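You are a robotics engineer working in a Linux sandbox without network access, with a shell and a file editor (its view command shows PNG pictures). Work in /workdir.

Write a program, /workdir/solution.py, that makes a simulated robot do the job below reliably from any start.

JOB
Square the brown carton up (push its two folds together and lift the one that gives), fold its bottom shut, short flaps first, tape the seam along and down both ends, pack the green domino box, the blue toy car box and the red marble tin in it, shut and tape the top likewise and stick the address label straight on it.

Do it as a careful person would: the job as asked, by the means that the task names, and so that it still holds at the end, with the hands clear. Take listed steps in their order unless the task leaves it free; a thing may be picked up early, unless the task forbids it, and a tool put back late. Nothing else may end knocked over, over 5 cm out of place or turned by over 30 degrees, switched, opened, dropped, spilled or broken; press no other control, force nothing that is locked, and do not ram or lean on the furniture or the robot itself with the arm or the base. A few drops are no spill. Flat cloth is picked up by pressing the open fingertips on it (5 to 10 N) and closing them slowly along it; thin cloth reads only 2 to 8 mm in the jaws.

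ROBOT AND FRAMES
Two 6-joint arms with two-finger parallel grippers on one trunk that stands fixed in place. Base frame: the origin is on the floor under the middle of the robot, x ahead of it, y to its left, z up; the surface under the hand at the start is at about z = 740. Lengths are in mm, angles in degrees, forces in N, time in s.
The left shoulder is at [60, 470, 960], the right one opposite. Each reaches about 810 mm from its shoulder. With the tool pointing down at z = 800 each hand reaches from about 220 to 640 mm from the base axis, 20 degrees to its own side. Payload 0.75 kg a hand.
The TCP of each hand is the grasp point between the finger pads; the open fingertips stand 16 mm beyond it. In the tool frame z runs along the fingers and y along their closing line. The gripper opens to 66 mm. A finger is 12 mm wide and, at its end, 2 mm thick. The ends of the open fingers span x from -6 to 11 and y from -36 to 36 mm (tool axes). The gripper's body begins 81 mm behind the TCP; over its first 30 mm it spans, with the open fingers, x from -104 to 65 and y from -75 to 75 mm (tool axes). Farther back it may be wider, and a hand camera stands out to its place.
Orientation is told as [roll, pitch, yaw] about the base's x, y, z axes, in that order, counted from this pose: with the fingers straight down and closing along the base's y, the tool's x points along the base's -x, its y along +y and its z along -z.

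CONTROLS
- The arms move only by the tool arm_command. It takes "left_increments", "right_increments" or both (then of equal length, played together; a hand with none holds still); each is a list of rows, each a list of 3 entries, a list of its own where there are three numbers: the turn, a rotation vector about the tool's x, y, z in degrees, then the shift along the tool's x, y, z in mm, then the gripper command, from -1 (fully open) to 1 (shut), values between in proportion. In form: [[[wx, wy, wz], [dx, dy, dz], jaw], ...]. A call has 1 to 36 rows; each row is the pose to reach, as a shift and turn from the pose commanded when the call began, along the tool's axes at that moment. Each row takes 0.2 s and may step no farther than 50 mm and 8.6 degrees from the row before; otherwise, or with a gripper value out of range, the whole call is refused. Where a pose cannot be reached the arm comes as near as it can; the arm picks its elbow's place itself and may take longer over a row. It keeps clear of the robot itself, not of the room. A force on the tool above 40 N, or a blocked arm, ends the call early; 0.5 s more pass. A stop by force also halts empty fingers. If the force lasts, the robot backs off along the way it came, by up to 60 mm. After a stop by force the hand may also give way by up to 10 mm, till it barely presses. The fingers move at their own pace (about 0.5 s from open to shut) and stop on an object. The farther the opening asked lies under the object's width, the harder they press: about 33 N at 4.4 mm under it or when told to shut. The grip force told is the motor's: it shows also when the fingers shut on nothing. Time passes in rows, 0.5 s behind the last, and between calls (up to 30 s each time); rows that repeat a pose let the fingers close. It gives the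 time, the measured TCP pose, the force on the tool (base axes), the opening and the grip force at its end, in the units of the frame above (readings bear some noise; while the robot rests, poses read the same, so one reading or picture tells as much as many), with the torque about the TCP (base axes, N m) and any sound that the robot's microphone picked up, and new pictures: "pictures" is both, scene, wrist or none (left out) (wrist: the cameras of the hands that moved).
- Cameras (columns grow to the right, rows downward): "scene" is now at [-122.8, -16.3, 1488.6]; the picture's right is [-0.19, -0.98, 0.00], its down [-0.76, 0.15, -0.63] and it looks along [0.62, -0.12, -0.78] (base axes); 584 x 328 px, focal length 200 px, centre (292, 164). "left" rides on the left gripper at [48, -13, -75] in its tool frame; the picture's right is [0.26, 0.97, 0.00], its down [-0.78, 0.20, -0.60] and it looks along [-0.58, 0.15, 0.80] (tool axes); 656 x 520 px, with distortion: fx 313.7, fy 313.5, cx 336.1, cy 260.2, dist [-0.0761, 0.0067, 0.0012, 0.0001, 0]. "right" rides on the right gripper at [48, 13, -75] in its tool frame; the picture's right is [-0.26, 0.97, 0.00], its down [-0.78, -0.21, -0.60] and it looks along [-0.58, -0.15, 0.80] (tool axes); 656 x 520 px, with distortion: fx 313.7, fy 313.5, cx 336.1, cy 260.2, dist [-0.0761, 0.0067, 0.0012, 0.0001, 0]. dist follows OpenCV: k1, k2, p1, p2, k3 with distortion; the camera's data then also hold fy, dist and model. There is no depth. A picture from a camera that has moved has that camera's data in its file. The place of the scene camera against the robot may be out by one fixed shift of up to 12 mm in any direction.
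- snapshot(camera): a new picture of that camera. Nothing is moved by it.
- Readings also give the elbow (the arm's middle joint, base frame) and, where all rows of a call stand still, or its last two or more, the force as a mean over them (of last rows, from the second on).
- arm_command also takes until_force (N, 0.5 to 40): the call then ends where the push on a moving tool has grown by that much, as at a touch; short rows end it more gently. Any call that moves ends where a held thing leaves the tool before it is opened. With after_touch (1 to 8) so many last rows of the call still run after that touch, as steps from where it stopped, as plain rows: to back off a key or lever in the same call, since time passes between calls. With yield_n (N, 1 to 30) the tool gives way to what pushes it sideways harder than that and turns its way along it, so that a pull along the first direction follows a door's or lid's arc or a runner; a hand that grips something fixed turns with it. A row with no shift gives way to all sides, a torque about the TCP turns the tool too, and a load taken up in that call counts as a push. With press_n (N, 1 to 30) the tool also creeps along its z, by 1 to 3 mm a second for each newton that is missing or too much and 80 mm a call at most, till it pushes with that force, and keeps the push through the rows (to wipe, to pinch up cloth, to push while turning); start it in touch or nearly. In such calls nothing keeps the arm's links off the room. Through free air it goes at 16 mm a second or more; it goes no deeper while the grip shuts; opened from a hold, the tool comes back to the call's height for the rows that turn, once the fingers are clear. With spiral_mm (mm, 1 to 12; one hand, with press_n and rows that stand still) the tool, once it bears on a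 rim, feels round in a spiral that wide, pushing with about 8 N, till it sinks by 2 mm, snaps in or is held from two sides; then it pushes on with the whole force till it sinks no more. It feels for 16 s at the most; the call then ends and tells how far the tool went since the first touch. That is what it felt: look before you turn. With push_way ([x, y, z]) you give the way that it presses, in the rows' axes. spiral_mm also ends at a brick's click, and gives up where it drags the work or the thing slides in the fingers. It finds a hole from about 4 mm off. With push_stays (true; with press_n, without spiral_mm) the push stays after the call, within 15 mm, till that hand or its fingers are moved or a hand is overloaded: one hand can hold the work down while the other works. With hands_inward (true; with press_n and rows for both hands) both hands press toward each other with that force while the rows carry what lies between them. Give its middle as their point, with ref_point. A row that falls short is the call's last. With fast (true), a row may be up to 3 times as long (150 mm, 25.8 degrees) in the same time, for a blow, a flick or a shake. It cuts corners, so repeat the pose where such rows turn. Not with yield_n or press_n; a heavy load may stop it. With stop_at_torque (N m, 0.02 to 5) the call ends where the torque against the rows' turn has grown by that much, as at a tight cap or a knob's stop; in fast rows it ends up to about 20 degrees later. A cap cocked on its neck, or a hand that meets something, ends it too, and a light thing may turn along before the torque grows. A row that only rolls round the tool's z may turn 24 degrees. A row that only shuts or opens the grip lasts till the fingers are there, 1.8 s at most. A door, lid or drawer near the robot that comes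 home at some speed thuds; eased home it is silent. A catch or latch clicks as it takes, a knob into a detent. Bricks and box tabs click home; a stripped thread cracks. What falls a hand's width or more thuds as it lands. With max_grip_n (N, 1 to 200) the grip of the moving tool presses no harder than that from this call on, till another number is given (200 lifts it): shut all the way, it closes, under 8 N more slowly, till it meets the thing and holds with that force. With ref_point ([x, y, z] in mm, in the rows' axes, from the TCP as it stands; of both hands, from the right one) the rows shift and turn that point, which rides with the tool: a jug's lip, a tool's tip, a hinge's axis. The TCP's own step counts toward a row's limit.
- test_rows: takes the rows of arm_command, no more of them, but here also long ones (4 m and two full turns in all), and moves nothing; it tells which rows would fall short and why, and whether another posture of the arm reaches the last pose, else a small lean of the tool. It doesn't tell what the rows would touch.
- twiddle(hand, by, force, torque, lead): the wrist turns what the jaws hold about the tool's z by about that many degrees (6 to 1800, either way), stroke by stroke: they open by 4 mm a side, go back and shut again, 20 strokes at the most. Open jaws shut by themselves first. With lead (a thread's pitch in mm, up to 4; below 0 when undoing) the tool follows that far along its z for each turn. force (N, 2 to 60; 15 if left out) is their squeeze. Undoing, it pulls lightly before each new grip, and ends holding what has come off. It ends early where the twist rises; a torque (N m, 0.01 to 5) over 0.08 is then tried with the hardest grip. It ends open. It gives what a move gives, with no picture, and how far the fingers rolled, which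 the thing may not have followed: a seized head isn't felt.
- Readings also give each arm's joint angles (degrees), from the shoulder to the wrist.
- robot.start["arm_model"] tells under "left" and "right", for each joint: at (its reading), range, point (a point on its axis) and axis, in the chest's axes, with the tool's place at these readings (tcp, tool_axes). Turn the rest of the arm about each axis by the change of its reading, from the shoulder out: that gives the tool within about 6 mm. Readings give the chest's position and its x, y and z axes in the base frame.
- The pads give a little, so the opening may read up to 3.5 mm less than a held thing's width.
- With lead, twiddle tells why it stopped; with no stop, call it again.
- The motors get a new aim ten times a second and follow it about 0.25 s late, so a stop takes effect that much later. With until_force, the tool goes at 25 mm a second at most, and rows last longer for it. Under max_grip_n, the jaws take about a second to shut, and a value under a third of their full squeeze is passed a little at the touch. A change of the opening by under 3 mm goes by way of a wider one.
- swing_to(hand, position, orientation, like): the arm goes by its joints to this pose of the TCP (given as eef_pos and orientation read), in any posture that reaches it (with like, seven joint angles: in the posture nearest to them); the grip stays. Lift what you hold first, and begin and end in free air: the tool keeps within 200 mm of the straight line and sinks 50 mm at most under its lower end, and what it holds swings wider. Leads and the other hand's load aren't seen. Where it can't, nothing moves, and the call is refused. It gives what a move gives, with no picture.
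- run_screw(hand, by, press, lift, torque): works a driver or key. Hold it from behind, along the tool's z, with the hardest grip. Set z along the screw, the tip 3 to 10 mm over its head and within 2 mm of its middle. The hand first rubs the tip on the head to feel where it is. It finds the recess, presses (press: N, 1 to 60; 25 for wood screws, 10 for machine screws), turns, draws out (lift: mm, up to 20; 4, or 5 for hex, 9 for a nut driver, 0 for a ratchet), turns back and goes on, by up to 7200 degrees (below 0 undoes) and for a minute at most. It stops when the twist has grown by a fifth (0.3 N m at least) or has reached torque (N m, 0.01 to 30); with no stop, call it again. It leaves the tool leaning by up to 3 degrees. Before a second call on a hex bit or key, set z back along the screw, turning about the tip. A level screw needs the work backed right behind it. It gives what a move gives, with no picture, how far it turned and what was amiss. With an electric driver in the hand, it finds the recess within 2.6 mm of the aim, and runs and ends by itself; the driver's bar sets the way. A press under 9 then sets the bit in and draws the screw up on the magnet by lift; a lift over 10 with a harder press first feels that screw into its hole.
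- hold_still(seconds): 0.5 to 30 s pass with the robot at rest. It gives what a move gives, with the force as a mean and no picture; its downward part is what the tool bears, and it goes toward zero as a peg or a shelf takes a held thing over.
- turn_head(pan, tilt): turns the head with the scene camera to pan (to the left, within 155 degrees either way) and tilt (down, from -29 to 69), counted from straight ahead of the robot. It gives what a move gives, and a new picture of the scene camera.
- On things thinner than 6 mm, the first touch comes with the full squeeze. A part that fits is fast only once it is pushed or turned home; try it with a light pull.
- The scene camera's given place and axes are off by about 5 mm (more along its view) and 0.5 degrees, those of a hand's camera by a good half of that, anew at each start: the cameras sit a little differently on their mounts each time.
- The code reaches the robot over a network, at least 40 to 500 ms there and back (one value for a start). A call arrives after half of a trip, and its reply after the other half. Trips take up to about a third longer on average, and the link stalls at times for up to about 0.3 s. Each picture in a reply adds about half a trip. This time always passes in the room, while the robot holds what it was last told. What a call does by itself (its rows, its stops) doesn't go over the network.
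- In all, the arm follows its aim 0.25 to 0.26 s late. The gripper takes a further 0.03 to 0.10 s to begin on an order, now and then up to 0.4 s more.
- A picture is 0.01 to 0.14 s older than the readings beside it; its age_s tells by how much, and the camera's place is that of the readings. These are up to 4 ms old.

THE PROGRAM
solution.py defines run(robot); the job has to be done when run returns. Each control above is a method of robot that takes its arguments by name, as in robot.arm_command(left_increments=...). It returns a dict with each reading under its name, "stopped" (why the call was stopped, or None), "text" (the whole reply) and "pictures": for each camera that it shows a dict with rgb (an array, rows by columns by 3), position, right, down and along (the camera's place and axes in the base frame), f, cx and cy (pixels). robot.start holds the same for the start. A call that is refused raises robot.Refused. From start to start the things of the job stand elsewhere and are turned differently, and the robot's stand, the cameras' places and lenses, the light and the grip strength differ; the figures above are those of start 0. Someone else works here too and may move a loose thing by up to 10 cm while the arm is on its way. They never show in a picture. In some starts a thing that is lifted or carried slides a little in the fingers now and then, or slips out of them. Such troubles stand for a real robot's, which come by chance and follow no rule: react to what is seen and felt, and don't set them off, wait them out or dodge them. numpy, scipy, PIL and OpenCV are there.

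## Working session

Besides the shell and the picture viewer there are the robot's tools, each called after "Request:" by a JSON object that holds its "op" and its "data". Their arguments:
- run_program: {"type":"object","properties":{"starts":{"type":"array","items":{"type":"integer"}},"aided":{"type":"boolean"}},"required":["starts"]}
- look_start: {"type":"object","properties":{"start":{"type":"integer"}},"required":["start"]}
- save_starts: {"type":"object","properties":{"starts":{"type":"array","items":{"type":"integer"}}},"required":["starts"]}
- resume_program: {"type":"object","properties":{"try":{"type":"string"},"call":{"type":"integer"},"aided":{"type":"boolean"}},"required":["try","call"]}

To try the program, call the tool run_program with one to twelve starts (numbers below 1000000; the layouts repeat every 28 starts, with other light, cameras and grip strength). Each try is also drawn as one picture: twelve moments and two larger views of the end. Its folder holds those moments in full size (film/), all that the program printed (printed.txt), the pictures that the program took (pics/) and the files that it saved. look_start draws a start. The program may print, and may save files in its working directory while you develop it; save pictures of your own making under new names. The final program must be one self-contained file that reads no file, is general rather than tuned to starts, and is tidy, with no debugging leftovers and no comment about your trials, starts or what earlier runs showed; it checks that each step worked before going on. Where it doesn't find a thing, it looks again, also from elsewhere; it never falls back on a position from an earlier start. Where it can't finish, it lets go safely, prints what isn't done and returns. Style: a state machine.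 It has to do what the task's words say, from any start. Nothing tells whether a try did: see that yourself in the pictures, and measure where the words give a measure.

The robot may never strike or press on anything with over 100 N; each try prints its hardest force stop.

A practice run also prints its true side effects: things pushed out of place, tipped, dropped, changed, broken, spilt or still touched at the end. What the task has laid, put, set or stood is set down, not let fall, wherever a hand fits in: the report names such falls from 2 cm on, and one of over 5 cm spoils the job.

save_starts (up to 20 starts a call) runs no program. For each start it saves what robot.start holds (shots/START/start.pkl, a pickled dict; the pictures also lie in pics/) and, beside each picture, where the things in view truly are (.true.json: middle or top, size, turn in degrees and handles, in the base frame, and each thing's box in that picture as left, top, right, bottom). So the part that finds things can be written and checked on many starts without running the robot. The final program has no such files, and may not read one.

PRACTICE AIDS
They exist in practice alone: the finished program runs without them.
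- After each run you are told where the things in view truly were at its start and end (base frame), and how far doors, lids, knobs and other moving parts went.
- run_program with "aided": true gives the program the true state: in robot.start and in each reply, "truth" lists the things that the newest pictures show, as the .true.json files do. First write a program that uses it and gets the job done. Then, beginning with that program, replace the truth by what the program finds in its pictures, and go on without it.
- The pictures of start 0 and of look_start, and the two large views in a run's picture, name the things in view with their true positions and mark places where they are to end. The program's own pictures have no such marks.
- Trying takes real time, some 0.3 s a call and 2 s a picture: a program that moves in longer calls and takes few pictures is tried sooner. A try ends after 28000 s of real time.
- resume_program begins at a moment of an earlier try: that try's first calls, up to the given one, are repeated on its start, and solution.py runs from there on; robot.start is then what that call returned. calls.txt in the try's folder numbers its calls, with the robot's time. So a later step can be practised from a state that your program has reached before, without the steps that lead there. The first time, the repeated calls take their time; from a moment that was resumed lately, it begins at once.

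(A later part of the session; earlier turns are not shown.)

View /workdir/view/a.png

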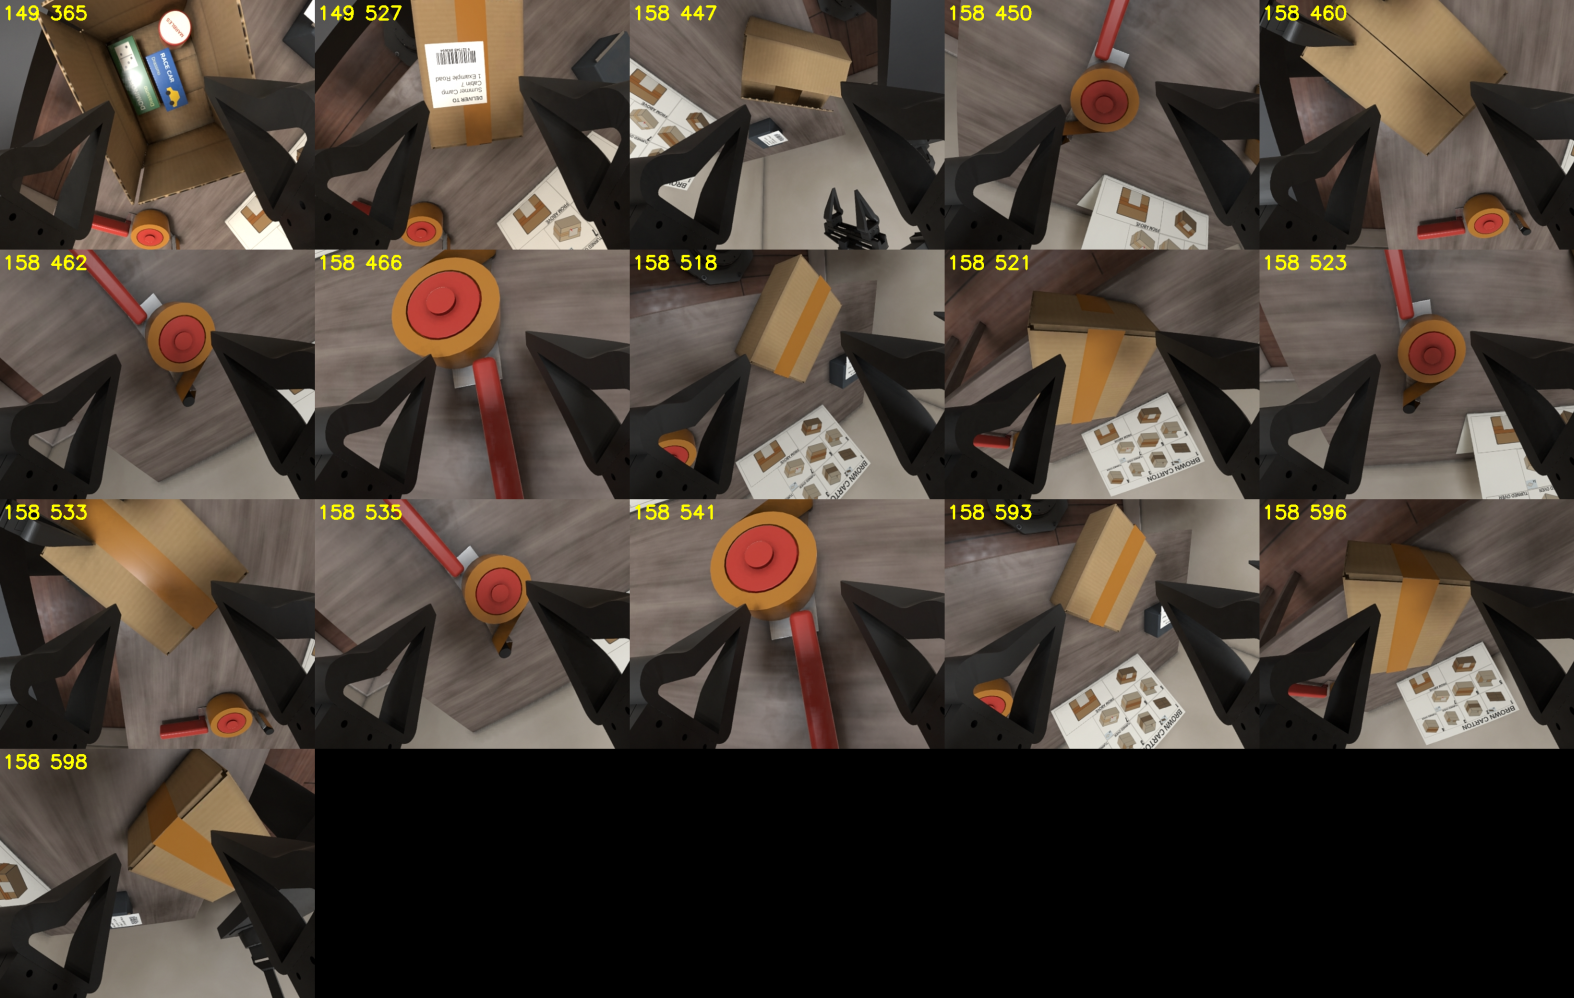

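Request:
{"op": "run_program", "data": {"starts": [159,160,161,162,163,164,165,166,167,170,173,174]}}

```text
start 159: the program ran to its end; ended at 1051 s after 491 calls; force stops 0; side effects: none; picture: runs/103_start159/film.png
truly, at the start (base frame, mm): brown carton middle [479.0, -52.0, 742.0], turned -90.0 degrees; green domino box middle [459.0, 188.0, 758.0], turned 26.0 degrees; brown carton inside top [434.0, -51.0, 828.0], turned -90.0 degrees; blue toy car box middle [559.0, 314.0, 760.0], turned 18.0 degrees; red marble tin middle [385.0, -421.0, 766.0], turned -101.0 degrees; address label middle [586.0, 173.0, 815.0], turned -95.0 degrees; brown carton left bottom flap middle [389.0, -16.0, 749.0], turned to 0.0 degrees (shut 90.0, open 0.0); brown carton front bottom flap middle [385.0, -51.0, 742.0], turned to 0.0 degrees (shut 90.0, open 0.0); brown carton left wall middle [479.0, -16.0, 749.0], turned to 2.0 degrees (shut 90.0, open 0.0); brown carton back bottom flap middle [385.0, -221.0, 752.0], turned to 0.0 degrees (shut 90.0, open 0.0); brown carton back wall middle [478.0, -221.0, 752.0], turned to 178.0 degrees (shut 90.0, open 0.0); label feeder middle [619.0, 171.0, 777.0], turned -95.0 degrees; brown carton left top flap middle [569.0, -17.0, 749.0], turned to 0.0 degrees (shut 90.0, open 0.0); brown carton front top flap middle [573.0, -52.0, 742.0], turned to 0.0 degrees (shut 90.0, open 0.0); brown carton back top flap middle [572.0, -222.0, 752.0], turned to 0.0 degrees (shut 90.0, open 0.0)
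truly, at the end (base frame, mm): brown carton middle [350.0, -145.0, 792.0], turned 139.0 degrees; address label middle [386.0, -99.0, 845.0], turned -130.0 degrees; red tape gun middle [576.0, -438.0, 769.0], turned 28.0 degrees; brown carton left top flap middle [467.0, -130.0, 839.0], turned to 89.9 degrees (shut 90.0, open 0.0); brown carton left wall middle [500.0, -159.0, 792.0], turned to 90.3 degrees (shut 90.0, open 0.0); brown carton front top flap middle [378.0, -112.0, 843.0], turned to 90.2 degrees (shut 90.0, open 0.0)
truly, parts that move: brown carton left bottom flap turns from 90 (shut) to 0 (open) degrees: 0 at the start, 0 to 165.9 on the way, 89.8 at the end; brown carton front bottom flap turns from 90 (shut) to 0 (open) degrees: 0 at the start, 0 to 90.8 on the way, 90.2 at the end; brown carton left wall turns from 90 (shut) to 0 (open) degrees: 2 at the start, 2 to 135 on the way, 90.3 at the end; brown carton back bottom flap turns from 90 (shut) to 0 (open) degrees: 0 at the start, 0 to 90.6 on the way, 90.1 at the end; brown carton back wall turns from 90 (shut) to 0 (open) degrees: 178 at the start, 45 to 178 on the way, 89.7 at the end; brown carton left top flap turns from 90 (shut) to 0 (open) degrees: 0 at the start, 0 to 159.4 on the way, 89.9 at the end; brown carton front top flap turns from 90 (shut) to 0 (open) degrees: 0 at the start, -1 to 90.3 on the way, 90.2 at the end; brown carton back top flap turns from 90 (shut) to 0 (open) degrees: 0 at the start, -3.1 to 90.3 on the way, 90.1 at the end

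start 160: the program ran to its end; ended at 1135 s after 529 calls; force stops 0; side effects: none; picture: runs/103_start160/film.png
truly, at the start (base frame, mm): brown carton middle [455.0, -45.0, 742.0], turned -90.0 degrees; green domino box middle [445.0, 175.0, 758.0], turned 86.0 degrees; brown carton inside top [410.0, -45.0, 828.0], turned -90.0 degrees; blue toy car box middle [400.0, 340.0, 760.0], turned -144.0 degrees; red marble tin middle [360.0, -420.0, 766.0], turned -90.0 degrees; address label middle [573.0, 190.0, 815.0], turned -90.0 degrees; brown carton left bottom flap middle [365.0, -10.0, 749.0], turned to 0.0 degrees (shut 90.0, open 0.0); brown carton left wall middle [455.0, -10.0, 749.0], turned to 2.0 degrees (shut 90.0, open 0.0); brown carton front bottom flap middle [361.0, -45.0, 742.0], turned to 0.0 degrees (shut 90.0, open 0.0); brown carton back bottom flap middle [361.0, -215.0, 752.0], turned to 0.0 degrees (shut 90.0, open 0.0); label feeder middle [606.0, 190.0, 777.0], turned -90.0 degrees; brown carton left top flap middle [545.0, -10.0, 749.0], turned to 0.0 degrees (shut 90.0, open 0.0); brown carton back wall middle [455.0, -215.0, 752.0], turned to 178.0 degrees (shut 90.0, open 0.0); brown carton front top flap middle [549.0, -45.0, 742.0], turned to 0.0 degrees (shut 90.0, open 0.0); brown carton back top flap middle [549.0, -215.0, 752.0], turned to 0.0 degrees (shut 90.0, open 0.0)
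truly, at the end (base frame, mm): brown carton middle [328.0, -144.0, 792.0], turned 139.0 degrees; address label middle [364.0, -98.0, 845.0], turned -131.0 degrees; red tape gun middle [523.0, -464.0, 769.0], turned 10.0 degrees; brown carton left top flap middle [444.0, -131.0, 839.0], turned to 90.0 degrees (shut 90.0, open 0.0); brown carton left wall middle [476.0, -160.0, 792.0], turned to 89.9 degrees (shut 90.0, open 0.0); brown carton front top flap middle [356.0, -112.0, 843.0], turned to 90.2 degrees (shut 90.0, open 0.0); label feeder middle [606.0, 190.0, 777.0], turned -90.0 degrees
truly, parts that move: brown carton left bottom flap turns from 90 (shut) to 0 (open) degrees: 0 at the start, 0 to 153 on the way, 89.8 at the end; brown carton left wall turns from 90 (shut) to 0 (open) degrees: 2 at the start, 2 to 135 on the way, 89.9 at the end; brown carton front bottom flap turns from 90 (shut) to 0 (open) degrees: 0 at the start, 0 to 90.9 on the way, 90.3 at the end; brown carton back bottom flap turns from 90 (shut) to 0 (open) degrees: 0 at the start, 0 to 90.8 on the way, 90 at the end; brown carton left top flap turns from 90 (shut) to 0 (open) degrees: 0 at the start, 0 to 158.9 on the way, 90 at the end; brown carton back wall turns from 90 (shut) to 0 (open) degrees: 178 at the start, 45 to 178 on the way, 90.1 at the end; brown carton front top flap turns from 90 (shut) to 0 (open) degrees: 0 at the start, -1 to 90.3 on the way, 90.2 at the end; brown carton back top flap turns from 90 (shut) to 0 (open) degrees: 0 at the start, -2 to 90.3 on the way, 90.1 at the end

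start 161: the program ran to its end; ended at 1164 s after 623 calls; force stops 0; side effects: none; picture: runs/103_start161/film.png
truly, at the start (base frame, mm): brown carton middle [505.0, -45.0, 742.0], turned -90.0 degrees; green domino box middle [450.0, 150.0, 758.0], turned -3.0 degrees; brown carton inside top [460.0, -45.0, 828.0], turned -90.0 degrees; blue toy car box middle [546.0, 323.0, 760.0], turned -94.0 degrees; red marble tin middle [410.0, -420.0, 766.0], turned -90.0 degrees; address label middle [623.0, 190.0, 815.0], turned -90.0 degrees; brown carton back bottom flap middle [411.0, -215.0, 752.0], turned to 0.0 degrees (shut 90.0, open 0.0); brown carton front bottom flap middle [411.0, -45.0, 742.0], turned to 0.0 degrees (shut 90.0, open 0.0); brown carton left bottom flap middle [415.0, -10.0, 749.0], turned to 0.0 degrees (shut 90.0, open 0.0); brown carton back wall middle [505.0, -215.0, 752.0], turned to 178.0 degrees (shut 90.0, open 0.0); brown carton left wall middle [505.0, -10.0, 749.0], turned to 2.0 degrees (shut 90.0, open 0.0); brown carton back top flap middle [599.0, -215.0, 752.0], turned to 0.0 degrees (shut 90.0, open 0.0); brown carton left top flap middle [595.0, -10.0, 749.0], turned to 0.0 degrees (shut 90.0, open 0.0); brown carton front top flap middle [599.0, -45.0, 742.0], turned to 0.0 degrees (shut 90.0, open 0.0); label feeder middle [656.0, 190.0, 777.0], turned -90.0 degrees
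truly, at the end (base frame, mm): brown carton middle [354.0, -143.0, 792.0], turned 139.0 degrees; green domino box middle [355.0, -90.0, 765.0], turned -40.0 degrees; brown carton inside top [411.0, -77.0, 748.0], turned 139.0 degrees; blue toy car box middle [410.0, -63.0, 768.0], turned 137.0 degrees; red marble tin middle [410.0, -420.0, 766.0], turned -90.0 degrees; address label middle [623.0, 190.0, 815.0], turned -90.0 degrees; red tape gun middle [570.0, -467.0, 769.0], turned 10.0 degrees; brown carton left top flap middle [502.0, -156.0, 882.0], turned to 0.9 degrees (shut 90.0, open 0.0); brown carton front top flap middle [354.0, -143.0, 886.0], turned to -0.5 degrees (shut 90.0, open 0.0); brown carton left wall middle [502.0, -157.0, 792.0], turned to 89.1 degrees (shut 90.0, open 0.0)
truly, parts that move: brown carton back bottom flap turns from 90 (shut) to 0 (open) degrees: 0 at the start, 0 to 90.6 on the way, 90.3 at the end; brown carton front bottom flap turns from 90 (shut) to 0 (open) degrees: 0 at the start, 0 to 90.8 on the way, 90.3 at the end; brown carton left bottom flap turns from 90 (shut) to 0 (open) degrees: 0 at the start, 0 to 162.9 on the way, 90.2 at the end; brown carton back wall turns from 90 (shut) to 0 (open) degrees: 178 at the start, 45 to 178 on the way, 90.9 at the end; brown carton left wall turns from 90 (shut) to 0 (open) degrees: 2 at the start, 2 to 135 on the way, 89.1 at the end; brown carton back top flap turns from 90 (shut) to 0 (open) degrees: 0 at the start, -2.5 to 1.9 on the way, 0.3 at the end; brown carton left top flap turns from 90 (shut) to 0 (open) degrees: 0 at the start, 0 to 1.6 on the way, 0.9 at the end; brown carton front top flap turns from 90 (shut) to 0 (open) degrees: 0 at the start, -0.8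 to 6.5 on the way, -0.5 at the end
pack: the marble tin is not clear to see
pack: the marble tin is not clear to see
pack: the marble tin is not clear to see
pack: the marble tin is not clear to see
pack: the marble tin could not be picked up
Not done: packing the marble tin, shutting and taping its top, sticking the label on

start 162: the program ran to its end; ended at 1069 s after 485 calls; force stops 0; side effects: none; picture: runs/103_start162/film.png
truly, at the start (base frame, mm): brown carton middle [395.0, -69.0, 742.0], turned -68.0 degrees; green domino box middle [337.0, 212.0, 758.0], turned 74.0 degrees; brown carton inside top [354.0, -86.0, 828.0], turned -68.0 degrees; blue toy car box middle [405.0, 358.0, 760.0], turned 138.0 degrees; red marble tin middle [311.0, -384.0, 766.0], turned -68.0 degrees; address label middle [530.0, 257.0, 815.0], turned -104.0 degrees; brown carton left bottom flap middle [298.0, -71.0, 749.0], turned to 0.0 degrees (shut 90.0, open 0.0); brown carton front bottom flap middle [308.0, -105.0, 742.0], turned to 0.0 degrees (shut 90.0, open 0.0); brown carton left wall middle [381.0, -36.0, 749.0], turned to 2.0 degrees (shut 90.0, open 0.0); brown carton back bottom flap middle [373.0, -262.0, 752.0], turned to 0.0 degrees (shut 90.0, open 0.0); brown carton back wall middle [460.0, -226.0, 752.0], turned to 178.0 degrees (shut 90.0, open 0.0); brown carton left top flap middle [465.0, -2.0, 749.0], turned to 0.0 degrees (shut 90.0, open 0.0); brown carton front top flap middle [482.0, -33.0, 742.0], turned to 0.0 degrees (shut 90.0, open 0.0); brown carton back top flap middle [546.0, -190.0, 752.0], turned to 0.0 degrees (shut 90.0, open 0.0); label feeder middle [562.0, 249.0, 777.0], turned -104.0 degrees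; red tape gun middle [551.0, -433.0, 769.0], turned 2.0 degrees
truly, at the end (base frame, mm): brown carton middle [323.0, -144.0, 792.0], turned 140.0 degrees; address label middle [359.0, -98.0, 846.0], turned -131.0 degrees; red tape gun middle [551.0, -431.0, 769.0], turned 8.0 degrees; label feeder middle [562.0, 249.0, 777.0], turned -104.0 degrees; brown carton left top flap middle [438.0, -129.0, 838.0], turned to 91.2 degrees (shut 90.0, open 0.0); brown carton left wall middle [471.0, -156.0, 792.0], turned to 89.1 degrees (shut 90.0, open 0.0); brown carton front top flap middle [351.0, -111.0, 843.0], turned to 90.2 degrees (shut 90.0, open 0.0)
truly, parts that move: brown carton left bottom flap turns from 90 (shut) to 0 (open) degrees: 0 at the start, 0 to 155.3 on the way, 89.8 at the end; brown carton front bottom flap turns from 90 (shut) to 0 (open) degrees: 0 at the start, 0 to 91 on the way, 90.3 at the end; brown carton left wall turns from 90 (shut) to 0 (open) degrees: 2 at the start, 2 to 135 on the way, 89.1 at the end; brown carton back bottom flap turns from 90 (shut) to 0 (open) degrees: 0 at the start, 0 to 90.8 on the way, 90 at the end; brown carton back wall turns from 90 (shut) to 0 (open) degrees: 178 at the start, 45 to 178 on the way, 90.9 at the end; brown carton left top flap turns from 90 (shut) to 0 (open) degrees: 0 at the start, 0 to 160.4 on the way, 91.2 at the end; brown carton front top flap turns from 90 (shut) to 0 (open) degrees: 0 at the start, -0.2 to 90.4 on the way, 90.2 at the end; brown carton back top flap turns from 90 (shut) to 0 (open) degrees: 0 at the start, -3.2 to 90.3 on the way, 90.1 at the end

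start 163: the program ran to its end; ended at 1126 s after 526 calls; force stops 0; side effects: none; picture: runs/103_start163/film.png
truly, at the start (base frame, mm): brown carton middle [456.0, -55.0, 742.0], turned -96.0 degrees; green domino box middle [400.0, 150.0, 758.0], turned -3.0 degrees; brown carton inside top [411.0, -50.0, 828.0], turned -96.0 degrees; blue toy car box middle [379.0, 333.0, 760.0], turned 67.0 degrees; red marble tin middle [360.0, -420.0, 766.0], turned -90.0 degrees; address label middle [573.0, 190.0, 815.0], turned -90.0 degrees; brown carton left bottom flap middle [370.0, -10.0, 749.0], turned to 0.0 degrees (shut 90.0, open 0.0); brown carton front bottom flap middle [362.0, -45.0, 742.0], turned to 0.0 degrees (shut 90.0, open 0.0); brown carton left wall middle [459.0, -20.0, 749.0], turned to 2.0 degrees (shut 90.0, open 0.0); brown carton back bottom flap middle [344.0, -214.0, 752.0], turned to 0.0 degrees (shut 90.0, open 0.0); label feeder middle [606.0, 190.0, 777.0], turned -90.0 degrees; brown carton left top flap middle [549.0, -30.0, 749.0], turned to 0.0 degrees (shut 90.0, open 0.0); brown carton back wall middle [437.0, -224.0, 752.0], turned to 178.0 degrees (shut 90.0, open 0.0); brown carton front top flap middle [549.0, -66.0, 742.0], turned to 0.0 degrees (shut 90.0, open 0.0); brown carton back top flap middle [530.0, -234.0, 752.0], turned to 0.0 degrees (shut 90.0, open 0.0)
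truly, at the end (base frame, mm): brown carton middle [322.0, -148.0, 792.0], turned 138.0 degrees; address label middle [356.0, -104.0, 845.0], turned -133.0 degrees; red tape gun middle [522.0, -467.0, 769.0], turned 11.0 degrees; brown carton left top flap middle [438.0, -136.0, 839.0], turned to 90.0 degrees (shut 90.0, open 0.0); brown carton left wall middle [471.0, -164.0, 792.0], turned to 89.5 degrees (shut 90.0, open 0.0); brown carton front top flap middle [351.0, -116.0, 843.0], turned to 90.2 degrees (shut 90.0, open 0.0); label feeder middle [606.0, 190.0, 777.0], turned -90.0 degrees
truly, parts that move: brown carton left bottom flap turns from 90 (shut) to 0 (open) degrees: 0 at the start, 0 to 152.4 on the way, 89.8 at the end; brown carton front bottom flap turns from 90 (shut) to 0 (open) degrees: 0 at the start, 0 to 90.8 on the way, 90.3 at the end; brown carton left wall turns from 90 (shut) to 0 (open) degrees: 2 at the start, 2 to 135 on the way, 89.5 at the end; brown carton back bottom flap turns from 90 (shut) to 0 (open) degrees: 0 at the start, 0 to 90.6 on the way, 90 at the end; brown carton left top flap turns from 90 (shut) to 0 (open) degrees: 0 at the start, 0 to 158.7 on the way, 90 at the end; brown carton back wall turns from 90 (shut) to 0 (open) degrees: 178 at the start, 45 to 178 on the way, 90.5 at the end; brown carton front top flap turns from 90 (shut) to 0 (open) degrees: 0 at the start, -0.4 to 90.3 on the way, 90.2 at the end; brown carton back top flap turns from 90 (shut) to 0 (open) degrees: 0 at the start, -2.1 to 90.3 on the way, 90.1 at the end

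start 164: the program ran to its end; ended at 1224 s after 543 calls; force stops 1, the hardest at 40 N; side effects: none; picture: runs/103_start164/film.png
truly, at the start (base frame, mm): brown carton middle [410.0, -173.0, 742.0], turned -78.0 degrees; green domino box middle [337.0, 189.0, 758.0], turned 91.0 degrees; brown carton inside top [366.0, -182.0, 828.0], turned -78.0 degrees; blue toy car box middle [245.0, 227.0, 760.0], turned -74.0 degrees; red marble tin middle [249.0, -373.0, 766.0], turned -83.0 degrees; address label middle [481.0, 166.0, 815.0], turned -106.0 degrees; brown carton left bottom flap middle [315.0, -157.0, 749.0], turned to 0.0 degrees (shut 90.0, open 0.0); brown carton front bottom flap middle [318.0, -192.0, 742.0], turned to 0.0 degrees (shut 90.0, open 0.0); brown carton left wall middle [403.0, -139.0, 749.0], turned to 2.0 degrees (shut 90.0, open 0.0); brown carton back bottom flap middle [352.0, -358.0, 752.0], turned to 0.0 degrees (shut 90.0, open 0.0); brown carton back wall middle [444.0, -340.0, 752.0], turned to 178.0 degrees (shut 90.0, open 0.0); brown carton left top flap middle [491.0, -121.0, 749.0], turned to 0.0 degrees (shut 90.0, open 0.0); brown carton front top flap middle [502.0, -154.0, 742.0], turned to 0.0 degrees (shut 90.0, open 0.0); brown carton back top flap middle [536.0, -321.0, 752.0], turned to 0.0 degrees (shut 90.0, open 0.0); label feeder middle [513.0, 156.0, 777.0], turned -106.0 degrees; red tape gun middle [509.0, -516.0, 769.0], turned -8.0 degrees
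truly, at the end (base frame, mm): brown carton middle [329.0, -144.0, 792.0], turned 139.0 degrees; address label middle [364.0, -98.0, 845.0], turned -131.0 degrees; red tape gun middle [516.0, -513.0, 769.0], turned -2.0 degrees; brown carton left top flap middle [445.0, -130.0, 837.0], turned to 92.6 degrees (shut 90.0, open 0.0); brown carton left wall middle [477.0, -159.0, 792.0], turned to 89.4 degrees (shut 90.0, open 0.0); brown carton front top flap middle [358.0, -111.0, 843.0], turned to 90.2 degrees (shut 90.0, open 0.0); label feeder middle [513.0, 156.0, 777.0], turned -106.0 degrees
truly, parts that move: brown carton left bottom flap turns from 90 (shut) to 0 (open) degrees: 0 at the start, 0 to 158.9 on the way, 89.8 at the end; brown carton front bottom flap turns from 90 (shut) to 0 (open) degrees: 0 at the start, 0 to 90.9 on the way, 90.3 at the end; brown carton left wall turns from 90 (shut) to 0 (open) degrees: 2 at the start, 2 to 135 on the way, 89.4 at the end; brown carton back bottom flap turns from 90 (shut) to 0 (open) degrees: 0 at the start, 0 to 90.8 on the way, 90 at the end; brown carton back wall turns from 90 (shut) to 0 (open) degrees: 178 at the start, 45 to 178 on the way, 90.6 at the end; brown carton left top flap turns from 90 (shut) to 0 (open) degrees: 0 at the start, 0 to 162 on the way, 92.6 at the end; brown carton front top flap turns from 90 (shut) to 0 (open) degrees: 0 at the start, 0 to 90.5 on the way, 90.2 at the end; brown carton back top flap turns from 90 (shut) to 0 (open) degrees: 0 at the start, -3.2 to 90.3 on the way, 90 at the end
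square: stopped in row 6 (left hand): the force on the tool passed its limit at 40 N (the readings are from after the stop); the commanded pose is now the measured one

start 165: the program ran to its end; ended at 1366 s after 560 calls; force stops 0; side effects: none; picture: runs/103_start165/film.png
truly, at the start (base frame, mm): green domino box middle [492.0, 203.0, 758.0], turned 16.0 degrees; brown carton inside top [460.0, -45.0, 828.0], turned -90.0 degrees; blue toy car box middle [572.0, 318.0, 760.0], turned 139.0 degrees; red marble tin middle [410.0, -420.0, 766.0], turned -90.0 degrees; address label middle [623.0, 190.0, 815.0], turned -90.0 degrees; brown carton back bottom flap middle [411.0, -215.0, 752.0], turned to 0.0 degrees (shut 90.0, open 0.0); brown carton front bottom flap middle [411.0, -45.0, 742.0], turned to 0.0 degrees (shut 90.0, open 0.0); brown carton left bottom flap middle [415.0, -10.0, 749.0], turned to 0.0 degrees (shut 90.0, open 0.0); brown carton back wall middle [505.0, -215.0, 752.0], turned to 178.0 degrees (shut 90.0, open 0.0); brown carton left wall middle [505.0, -10.0, 749.0], turned to 2.0 degrees (shut 90.0, open 0.0); brown carton back top flap middle [599.0, -215.0, 752.0], turned to 0.0 degrees (shut 90.0, open 0.0); brown carton front top flap middle [599.0, -45.0, 742.0], turned to 0.0 degrees (shut 90.0, open 0.0); brown carton left top flap middle [595.0, -10.0, 749.0], turned to 0.0 degrees (shut 90.0, open 0.0)
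truly, at the end (base frame, mm): brown carton middle [348.0, -148.0, 792.0], turned 138.0 degrees; address label middle [386.0, -102.0, 845.0], turned -131.0 degrees; red tape gun middle [571.0, -468.0, 769.0], turned 10.0 degrees; brown carton left top flap middle [465.0, -135.0, 839.0], turned to 90.0 degrees (shut 90.0, open 0.0); brown carton left wall middle [497.0, -164.0, 792.0], turned to 89.9 degrees (shut 90.0, open 0.0); brown carton front top flap middle [377.0, -116.0, 843.0], turned to 90.2 degrees (shut 90.0, open 0.0); label feeder middle [656.0, 190.0, 777.0], turned -90.0 degrees
truly, parts that move: brown carton back bottom flap turns from 90 (shut) to 0 (open) degrees: 0 at the start, 0 to 91 on the way, 90 at the end; brown carton front bottom flap turns from 90 (shut) to 0 (open) degrees: 0 at the start, 0 to 91 on the way, 90.2 at the end; brown carton left bottom flap turns from 90 (shut) to 0 (open) degrees: 0 at the start, 0 to 152.1 on the way, 89.8 at the end; brown carton back wall turns from 90 (shut) to 0 (open) degrees: 178 at the start, 45 to 178 on the way, 90.1 at the end; brown carton left wall turns from 90 (shut) to 0 (open) degrees: 2 at the start, 2 to 135 on the way, 89.9 at the end; brown carton back top flap turns from 90 (shut) to 0 (open) degrees: 0 at the start, -4.1 to 90.3 on the way, 90 at the end; brown carton front top flap turns from 90 (shut) to 0 (open) degrees: 0 at the start, -1.3 to 90.3 on the way, 90.2 at the end; brown carton left top flap turns from 90 (shut) to 0 (open) degrees: 0 at the start, 0 to 158.3 on the way, 90 at the end
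pack: stopped in row 9 (left hand): the held thing left the tool; the commanded pose is now the measured one
pack: the toy car box could not be picked up

start 166: the program ran to its end; ended at 1238 s after 535 calls; force stops 1, the hardest at 40 N; side effects: none; picture: runs/103_start166/film.png
truly, at the start (base frame, mm): brown carton middle [505.0, -45.0, 742.0], turned -90.0 degrees; green domino box middle [504.0, 132.0, 758.0], turned -176.0 degrees; brown carton inside top [460.0, -45.0, 828.0], turned -90.0 degrees; blue toy car box middle [551.0, 321.0, 760.0], turned -130.0 degrees; red marble tin middle [410.0, -420.0, 766.0], turned -90.0 degrees; address label middle [623.0, 190.0, 815.0], turned -90.0 degrees; brown carton back bottom flap middle [411.0, -215.0, 752.0], turned to 0.0 degrees (shut 90.0, open 0.0); brown carton back wall middle [505.0, -215.0, 752.0], turned to 178.0 degrees (shut 90.0, open 0.0); brown carton front bottom flap middle [411.0, -45.0, 742.0], turned to 0.0 degrees (shut 90.0, open 0.0); brown carton left bottom flap middle [415.0, -10.0, 749.0], turned to 0.0 degrees (shut 90.0, open 0.0); brown carton back top flap middle [599.0, -215.0, 752.0], turned to 0.0 degrees (shut 90.0, open 0.0); brown carton left wall middle [505.0, -10.0, 749.0], turned to 2.0 degrees (shut 90.0, open 0.0); brown carton front top flap middle [599.0, -45.0, 742.0], turned to 0.0 degrees (shut 90.0, open 0.0); brown carton left top flap middle [595.0, -10.0, 749.0], turned to 0.0 degrees (shut 90.0, open 0.0); red tape gun middle [569.0, -466.0, 769.0], turned 10.0 degrees
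truly, at the end (base frame, mm): brown carton middle [352.0, -144.0, 792.0], turned 139.0 degrees; address label middle [387.0, -97.0, 845.0], turned -130.0 degrees; red tape gun middle [571.0, -466.0, 769.0], turned 11.0 degrees; brown carton left top flap middle [466.0, -128.0, 836.0], turned to 94.3 degrees (shut 90.0, open 0.0); brown carton left wall middle [500.0, -156.0, 792.0], turned to 88.5 degrees (shut 90.0, open 0.0); brown carton front top flap middle [380.0, -111.0, 843.0], turned to 90.2 degrees (shut 90.0, open 0.0)
truly, parts that move: brown carton back bottom flap turns from 90 (shut) to 0 (open) degrees: 0 at the start, 0 to 90.6 on the way, 90 at the end; brown carton back wall turns from 90 (shut) to 0 (open) degrees: 178 at the start, 45 to 178 on the way, 91.5 at the end; brown carton front bottom flap turns from 90 (shut) to 0 (open) degrees: 0 at the start, 0 to 90.6 on the way, 90.2 at the end; brown carton left bottom flap turns from 90 (shut) to 0 (open) degrees: 0 at the start, 0 to 169.3 on the way, 89.8 at the end; brown carton back top flap turns from 90 (shut) to 0 (open) degrees: 0 at the start, -3.1 to 90.3 on the way, 90 at the end; brown carton left wall turns from 90 (shut) to 0 (open) degrees: 2 at the start, 2 to 135 on the way, 88.5 at the end; brown carton front top flap turns from 90 (shut) to 0 (open) degrees: 0 at the start, 0 to 90.4 on the way, 90.2 at the end; brown carton left top flap turns from 90 (shut) to 0 (open) degrees: 0 at the start, 0 to 158.6 on the way, 94.3 at the end
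square: stopped in row 6 (left hand): the force on the tool passed its limit at 40 N (the readings are from after the stop); the commanded pose is now the measured one

start 167: the program ran to its end; ended at 1111 s after 496 calls; force stops 0; side effects: none; picture: runs/103_start167/film.png
truly, at the start (base frame, mm): green domino box middle [513.0, 105.0, 758.0], turned -180.0 degrees; brown carton inside top [454.0, -112.0, 828.0], turned -92.0 degrees; blue toy car box middle [533.0, 242.0, 760.0], turned 91.0 degrees; red marble tin middle [353.0, -465.0, 766.0], turned -23.0 degrees; address label middle [623.0, 140.0, 815.0], turned -90.0 degrees; brown carton back bottom flap middle [399.0, -280.0, 752.0], turned to 0.0 degrees (shut 90.0, open 0.0); brown carton front bottom flap middle [405.0, -110.0, 742.0], turned to 0.0 degrees (shut 90.0, open 0.0); brown carton left bottom flap middle [410.0, -75.0, 749.0], turned to 0.0 degrees (shut 90.0, open 0.0); brown carton back wall middle [492.0, -283.0, 752.0], turned to 178.0 degrees (shut 90.0, open 0.0); brown carton left wall middle [500.0, -78.0, 749.0], turned to 2.0 degrees (shut 90.0, open 0.0); label feeder middle [656.0, 140.0, 777.0], turned -90.0 degrees; brown carton back top flap middle [586.0, -287.0, 752.0], turned to 0.0 degrees (shut 90.0, open 0.0); brown carton left top flap middle [590.0, -82.0, 749.0], turned to 0.0 degrees (shut 90.0, open 0.0); brown carton front top flap middle [592.0, -117.0, 742.0], turned to 0.0 degrees (shut 90.0, open 0.0)
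truly, at the end (base frame, mm): brown carton middle [354.0, -142.0, 792.0], turned 139.0 degrees; address label middle [390.0, -94.0, 845.0], turned -130.0 degrees; red tape gun middle [577.0, -516.0, 769.0], turned 10.0 degrees; brown carton left top flap middle [471.0, -128.0, 839.0], turned to 89.9 degrees (shut 90.0, open 0.0); brown carton left wall middle [504.0, -156.0, 792.0], turned to 90.3 degrees (shut 90.0, open 0.0); brown carton front top flap middle [382.0, -109.0, 843.0], turned to 90.2 degrees (shut 90.0, open 0.0)
truly, parts that move: brown carton back bottom flap turns from 90 (shut) to 0 (open) degrees: 0 at the start, 0 to 90.9 on the way, 90 at the end; brown carton front bottom flap turns from 90 (shut) to 0 (open) degrees: 0 at the start, 0 to 90.9 on the way, 90.3 at the end; brown carton left bottom flap turns from 90 (shut) to 0 (open) degrees: 0 at the start, 0 to 147.3 on the way, 89.8 at the end; brown carton back wall turns from 90 (shut) to 0 (open) degrees: 178 at the start, 45 to 178 on the way, 89.7 at the end; brown carton left wall turns from 90 (shut) to 0 (open) degrees: 2 at the start, 2 to 135 on the way, 90.3 at the end; brown carton back top flap turns from 90 (shut) to 0 (open) degrees: 0 at the start, -4.8 to 90.3 on the way, 90 at the end; brown carton left top flap turns from 90 (shut) to 0 (open) degrees: 0 at the start, 0 to 157.3 on the way, 89.9 at the end; brown carton front top flap turns from 90 (shut) to 0 (open) degrees: 0 at the start, -0.3 to 90.3 on the way, 90.2 at the end

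start 170: the program ran to its end; ended at 1155 s after 499 calls; force stops 0; side effects: none; picture: runs/103_start170/film.png
truly, at the start (base frame, mm): brown carton middle [471.0, -91.0, 742.0], turned -100.0 degrees; green domino box middle [453.0, 155.0, 758.0], turned -131.0 degrees; brown carton inside top [427.0, -83.0, 828.0], turned -100.0 degrees; blue toy car box middle [424.0, 312.0, 760.0], turned -47.0 degrees; red marble tin middle [330.0, -479.0, 766.0], turned 57.0 degrees; address label middle [619.0, 177.0, 815.0], turned -74.0 degrees; brown carton back bottom flap middle [348.0, -242.0, 752.0], turned to 0.0 degrees (shut 90.0, open 0.0); brown carton back wall middle [441.0, -258.0, 752.0], turned to 178.0 degrees (shut 90.0, open 0.0); brown carton front bottom flap middle [379.0, -75.0, 742.0], turned to 0.0 degrees (shut 90.0, open 0.0); brown carton left bottom flap middle [389.0, -41.0, 749.0], turned to 0.0 degrees (shut 90.0, open 0.0); brown carton left wall middle [477.0, -57.0, 749.0], turned to 2.0 degrees (shut 90.0, open 0.0); brown carton back top flap middle [533.0, -275.0, 752.0], turned to 0.0 degrees (shut 90.0, open 0.0); brown carton front top flap middle [563.0, -108.0, 742.0], turned to 0.0 degrees (shut 90.0, open 0.0); brown carton left top flap middle [566.0, -73.0, 749.0], turned to 0.0 degrees (shut 90.0, open 0.0); red tape gun middle [573.0, -455.0, 769.0], turned 23.0 degrees
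truly, at the end (base frame, mm): brown carton middle [329.0, -146.0, 792.0], turned 139.0 degrees; address label middle [363.0, -98.0, 845.0], turned -131.0 degrees; red tape gun middle [588.0, -447.0, 769.0], turned 23.0 degrees; brown carton left top flap middle [444.0, -131.0, 839.0], turned to 90.0 degrees (shut 90.0, open 0.0); brown carton left wall middle [477.0, -159.0, 792.0], turned to 88.8 degrees (shut 90.0, open 0.0); brown carton front top flap middle [358.0, -113.0, 843.0], turned to 90.2 degrees (shut 90.0, open 0.0); label feeder middle [651.0, 187.0, 777.0], turned -74.0 degrees
truly, parts that move: brown carton back bottom flap turns from 90 (shut) to 0 (open) degrees: 0 at the start, 0 to 90.5 on the way, 90.1 at the end; brown carton back wall turns from 90 (shut) to 0 (open) degrees: 178 at the start, 45 to 178 on the way, 91.2 at the end; brown carton front bottom flap turns from 90 (shut) to 0 (open) degrees: 0 at the start, 0 to 90.6 on the way, 90.2 at the end; brown carton left bottom flap turns from 90 (shut) to 0 (open) degrees: 0 at the start, 0 to 157.1 on the way, 89.8 at the end; brown carton left wall turns from 90 (shut) to 0 (open) degrees: 2 at the start, 2 to 135 on the way, 88.8 at the end; brown carton back top flap turns from 90 (shut) to 0 (open) degrees: 0 at the start, -3.2 to 90.3 on the way, 90 at the end; brown carton front top flap turns from 90 (shut) to 0 (open) degrees: 0 at the start, -0.5 to 90.3 on the way, 90.2 at the end; brown carton left top flap turns from 90 (shut) to 0 (open) degrees: 0 at the start, 0 to 159.1 on the way, 90 at the end

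start 173: the program ran to its end; ended at 1115 s after 510 calls; force stops 0; side effects: none; picture: runs/103_start173/film.png
truly, at the start (base frame, mm): brown carton middle [415.0, -71.0, 742.0], turned -104.0 degrees; green domino box middle [364.0, 148.0, 758.0], turned -13.0 degrees; brown carton inside top [372.0, -60.0, 828.0], turned -104.0 degrees; blue toy car box middle [412.0, 276.0, 760.0], turned 46.0 degrees; red marble tin middle [280.0, -436.0, 766.0], turned 13.0 degrees; address label middle [583.0, 155.0, 815.0], turned -67.0 degrees; brown carton back wall middle [375.0, -236.0, 752.0], turned to 178.0 degrees (shut 90.0, open 0.0); brown carton back bottom flap middle [283.0, -213.0, 752.0], turned to 0.0 degrees (shut 90.0, open 0.0); brown carton back top flap middle [466.0, -258.0, 752.0], turned to 0.0 degrees (shut 90.0, open 0.0); brown carton left bottom flap middle [336.0, -15.0, 749.0], turned to 0.0 degrees (shut 90.0, open 0.0); brown carton front bottom flap middle [324.0, -48.0, 742.0], turned to 0.0 degrees (shut 90.0, open 0.0); brown carton left wall middle [423.0, -37.0, 749.0], turned to 2.0 degrees (shut 90.0, open 0.0); brown carton front top flap middle [506.0, -93.0, 742.0], turned to 0.0 degrees (shut 90.0, open 0.0); brown carton left top flap middle [511.0, -58.0, 749.0], turned to 0.0 degrees (shut 90.0, open 0.0); label feeder middle [613.0, 168.0, 777.0], turned -67.0 degrees; leaflet middle [714.0, -150.0, 873.0], turned -97.0 degrees
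truly, at the end (base frame, mm): brown carton middle [338.0, -139.0, 792.0], turned 140.0 degrees; address label middle [370.0, -87.0, 845.0], turned -129.0 degrees; red tape gun middle [509.0, -456.0, 769.0], turned 7.0 degrees; brown carton left top flap middle [452.0, -123.0, 838.0], turned to 91.6 degrees (shut 90.0, open 0.0); brown carton left wall middle [486.0, -150.0, 792.0], turned to 88.6 degrees (shut 90.0, open 0.0); brown carton front top flap middle [366.0, -106.0, 843.0], turned to 90.2 degrees (shut 90.0, open 0.0)
truly, parts that move: brown carton back wall turns from 90 (shut) to 0 (open) degrees: 178 at the start, 45 to 178 on the way, 91.4 at the end; brown carton back bottom flap turns from 90 (shut) to 0 (open) degrees: 0 at the start, 0 to 90.5 on the way, 90.1 at the end; brown carton back top flap turns from 90 (shut) to 0 (open) degrees: 0 at the start, -2.4 to 90.3 on the way, 90.2 at the end; brown carton left bottom flap turns from 90 (shut) to 0 (open) degrees: 0 at the start, 0 to 153.4 on the way, 89.8 at the end; brown carton front bottom flap turns from 90 (shut) to 0 (open) degrees: 0 at the start, 0 to 90.7 on the way, 90.3 at the end; brown carton left wall turns from 90 (shut) to 0 (open) degrees: 2 at the start, 2 to 135 on the way, 88.6 at the end; brown carton front top flap turns from 90 (shut) to 0 (open) degrees: 0 at the start, 0 to 90.4 on the way, 90.2 at the end; brown carton left top flap turns from 90 (shut) to 0 (open) degrees: 0 at the start, 0 to 163.8 on the way, 91.6 at the end

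start 174: the program ran to its end; ended at 1104 s after 526 calls; force stops 0; side effects: none; picture: runs/103_start174/film.png
truly, at the start (base frame, mm): green domino box middle [533.0, 184.0, 758.0], turned 86.0 degrees; brown carton inside top [460.0, -45.0, 828.0], turned -90.0 degrees; blue toy car box middle [426.0, 251.0, 760.0], turned 177.0 degrees; red marble tin middle [410.0, -420.0, 766.0], turned -90.0 degrees; address label middle [623.0, 190.0, 815.0], turned -90.0 degrees; brown carton back bottom flap middle [411.0, -215.0, 752.0], turned to 0.0 degrees (shut 90.0, open 0.0); brown carton front bottom flap middle [411.0, -45.0, 742.0], turned to 0.0 degrees (shut 90.0, open 0.0); brown carton left bottom flap middle [415.0, -10.0, 749.0], turned to 0.0 degrees (shut 90.0, open 0.0); brown carton back wall middle [505.0, -215.0, 752.0], turned to 178.0 degrees (shut 90.0, open 0.0); brown carton left wall middle [505.0, -10.0, 749.0], turned to 2.0 degrees (shut 90.0, open 0.0); brown carton back top flap middle [599.0, -215.0, 752.0], turned to 0.0 degrees (shut 90.0, open 0.0); brown carton front top flap middle [599.0, -45.0, 742.0], turned to 0.0 degrees (shut 90.0, open 0.0); brown carton left top flap middle [595.0, -10.0, 749.0], turned to 0.0 degrees (shut 90.0, open 0.0)
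truly, at the end (base frame, mm): brown carton middle [355.0, -142.0, 792.0], turned 139.0 degrees; address label middle [390.0, -96.0, 845.0], turned -130.0 degrees; red tape gun middle [575.0, -463.0, 769.0], turned 10.0 degrees; brown carton left top flap middle [471.0, -127.0, 839.0], turned to 90.0 degrees (shut 90.0, open 0.0); brown carton left wall middle [504.0, -155.0, 792.0], turned to 89.6 degrees (shut 90.0, open 0.0); brown carton front top flap middle [383.0, -110.0, 843.0], turned to 90.2 degrees (shut 90.0, open 0.0)
truly, parts that move: brown carton back bottom flap turns from 90 (shut) to 0 (open) degrees: 0 at the start, 0 to 90.6 on the way, 90.1 at the end; brown carton front bottom flap turns from 90 (shut) to 0 (open) degrees: 0 at the start, 0 to 90.8 on the way, 90.3 at the end; brown carton left bottom flap turns from 90 (shut) to 0 (open) degrees: 0 at the start, 0 to 156.3 on the way, 89.8 at the end; brown carton back wall turns from 90 (shut) to 0 (open) degrees: 178 at the start, 45 to 178 on the way, 90.4 at the end; brown carton left wall turns from 90 (shut) to 0 (open) degrees: 2 at the start, 2 to 135 on the way, 89.6 at the end; brown carton back top flap turns from 90 (shut) to 0 (open) degrees: 0 at the start, -2.3 to 90.3 on the way, 90 at the end; brown carton front top flap turns from 90 (shut) to 0 (open) degrees: 0 at the start, -0.5 to 90.3 on the way, 90.2 at the end; brown carton left top flap turns from 90 (shut) to 0 (open) degrees: 0 at the start, 0 to 159.1 on the way, 90 at the end
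```

```bash
cd /workdir && md5sum solution.py dev/final_102.py && python3 tools/fv.py 103 159 160 162 163 164 165 && ls runs/103_start161 && tail -30 runs/103_start161/printed.txt
```

```text
fa22fe77ab016a68715e7eea90baaf6e  solution.py
fa22fe77ab016a68715e7eea90baaf6e  dev/final_102.py
calls.txt
film
film.png
pics
printed.txt
solution.py
pack: the marble tin is not clear to see
pack: the marble tin is not clear to see
pack: the marble tin is not clear to see
pack: the marble tin is not clear to see
pack: the marble tin could not be picked up
Not done: packing the marble tin, shutting and taping its top, sticking the label on
```

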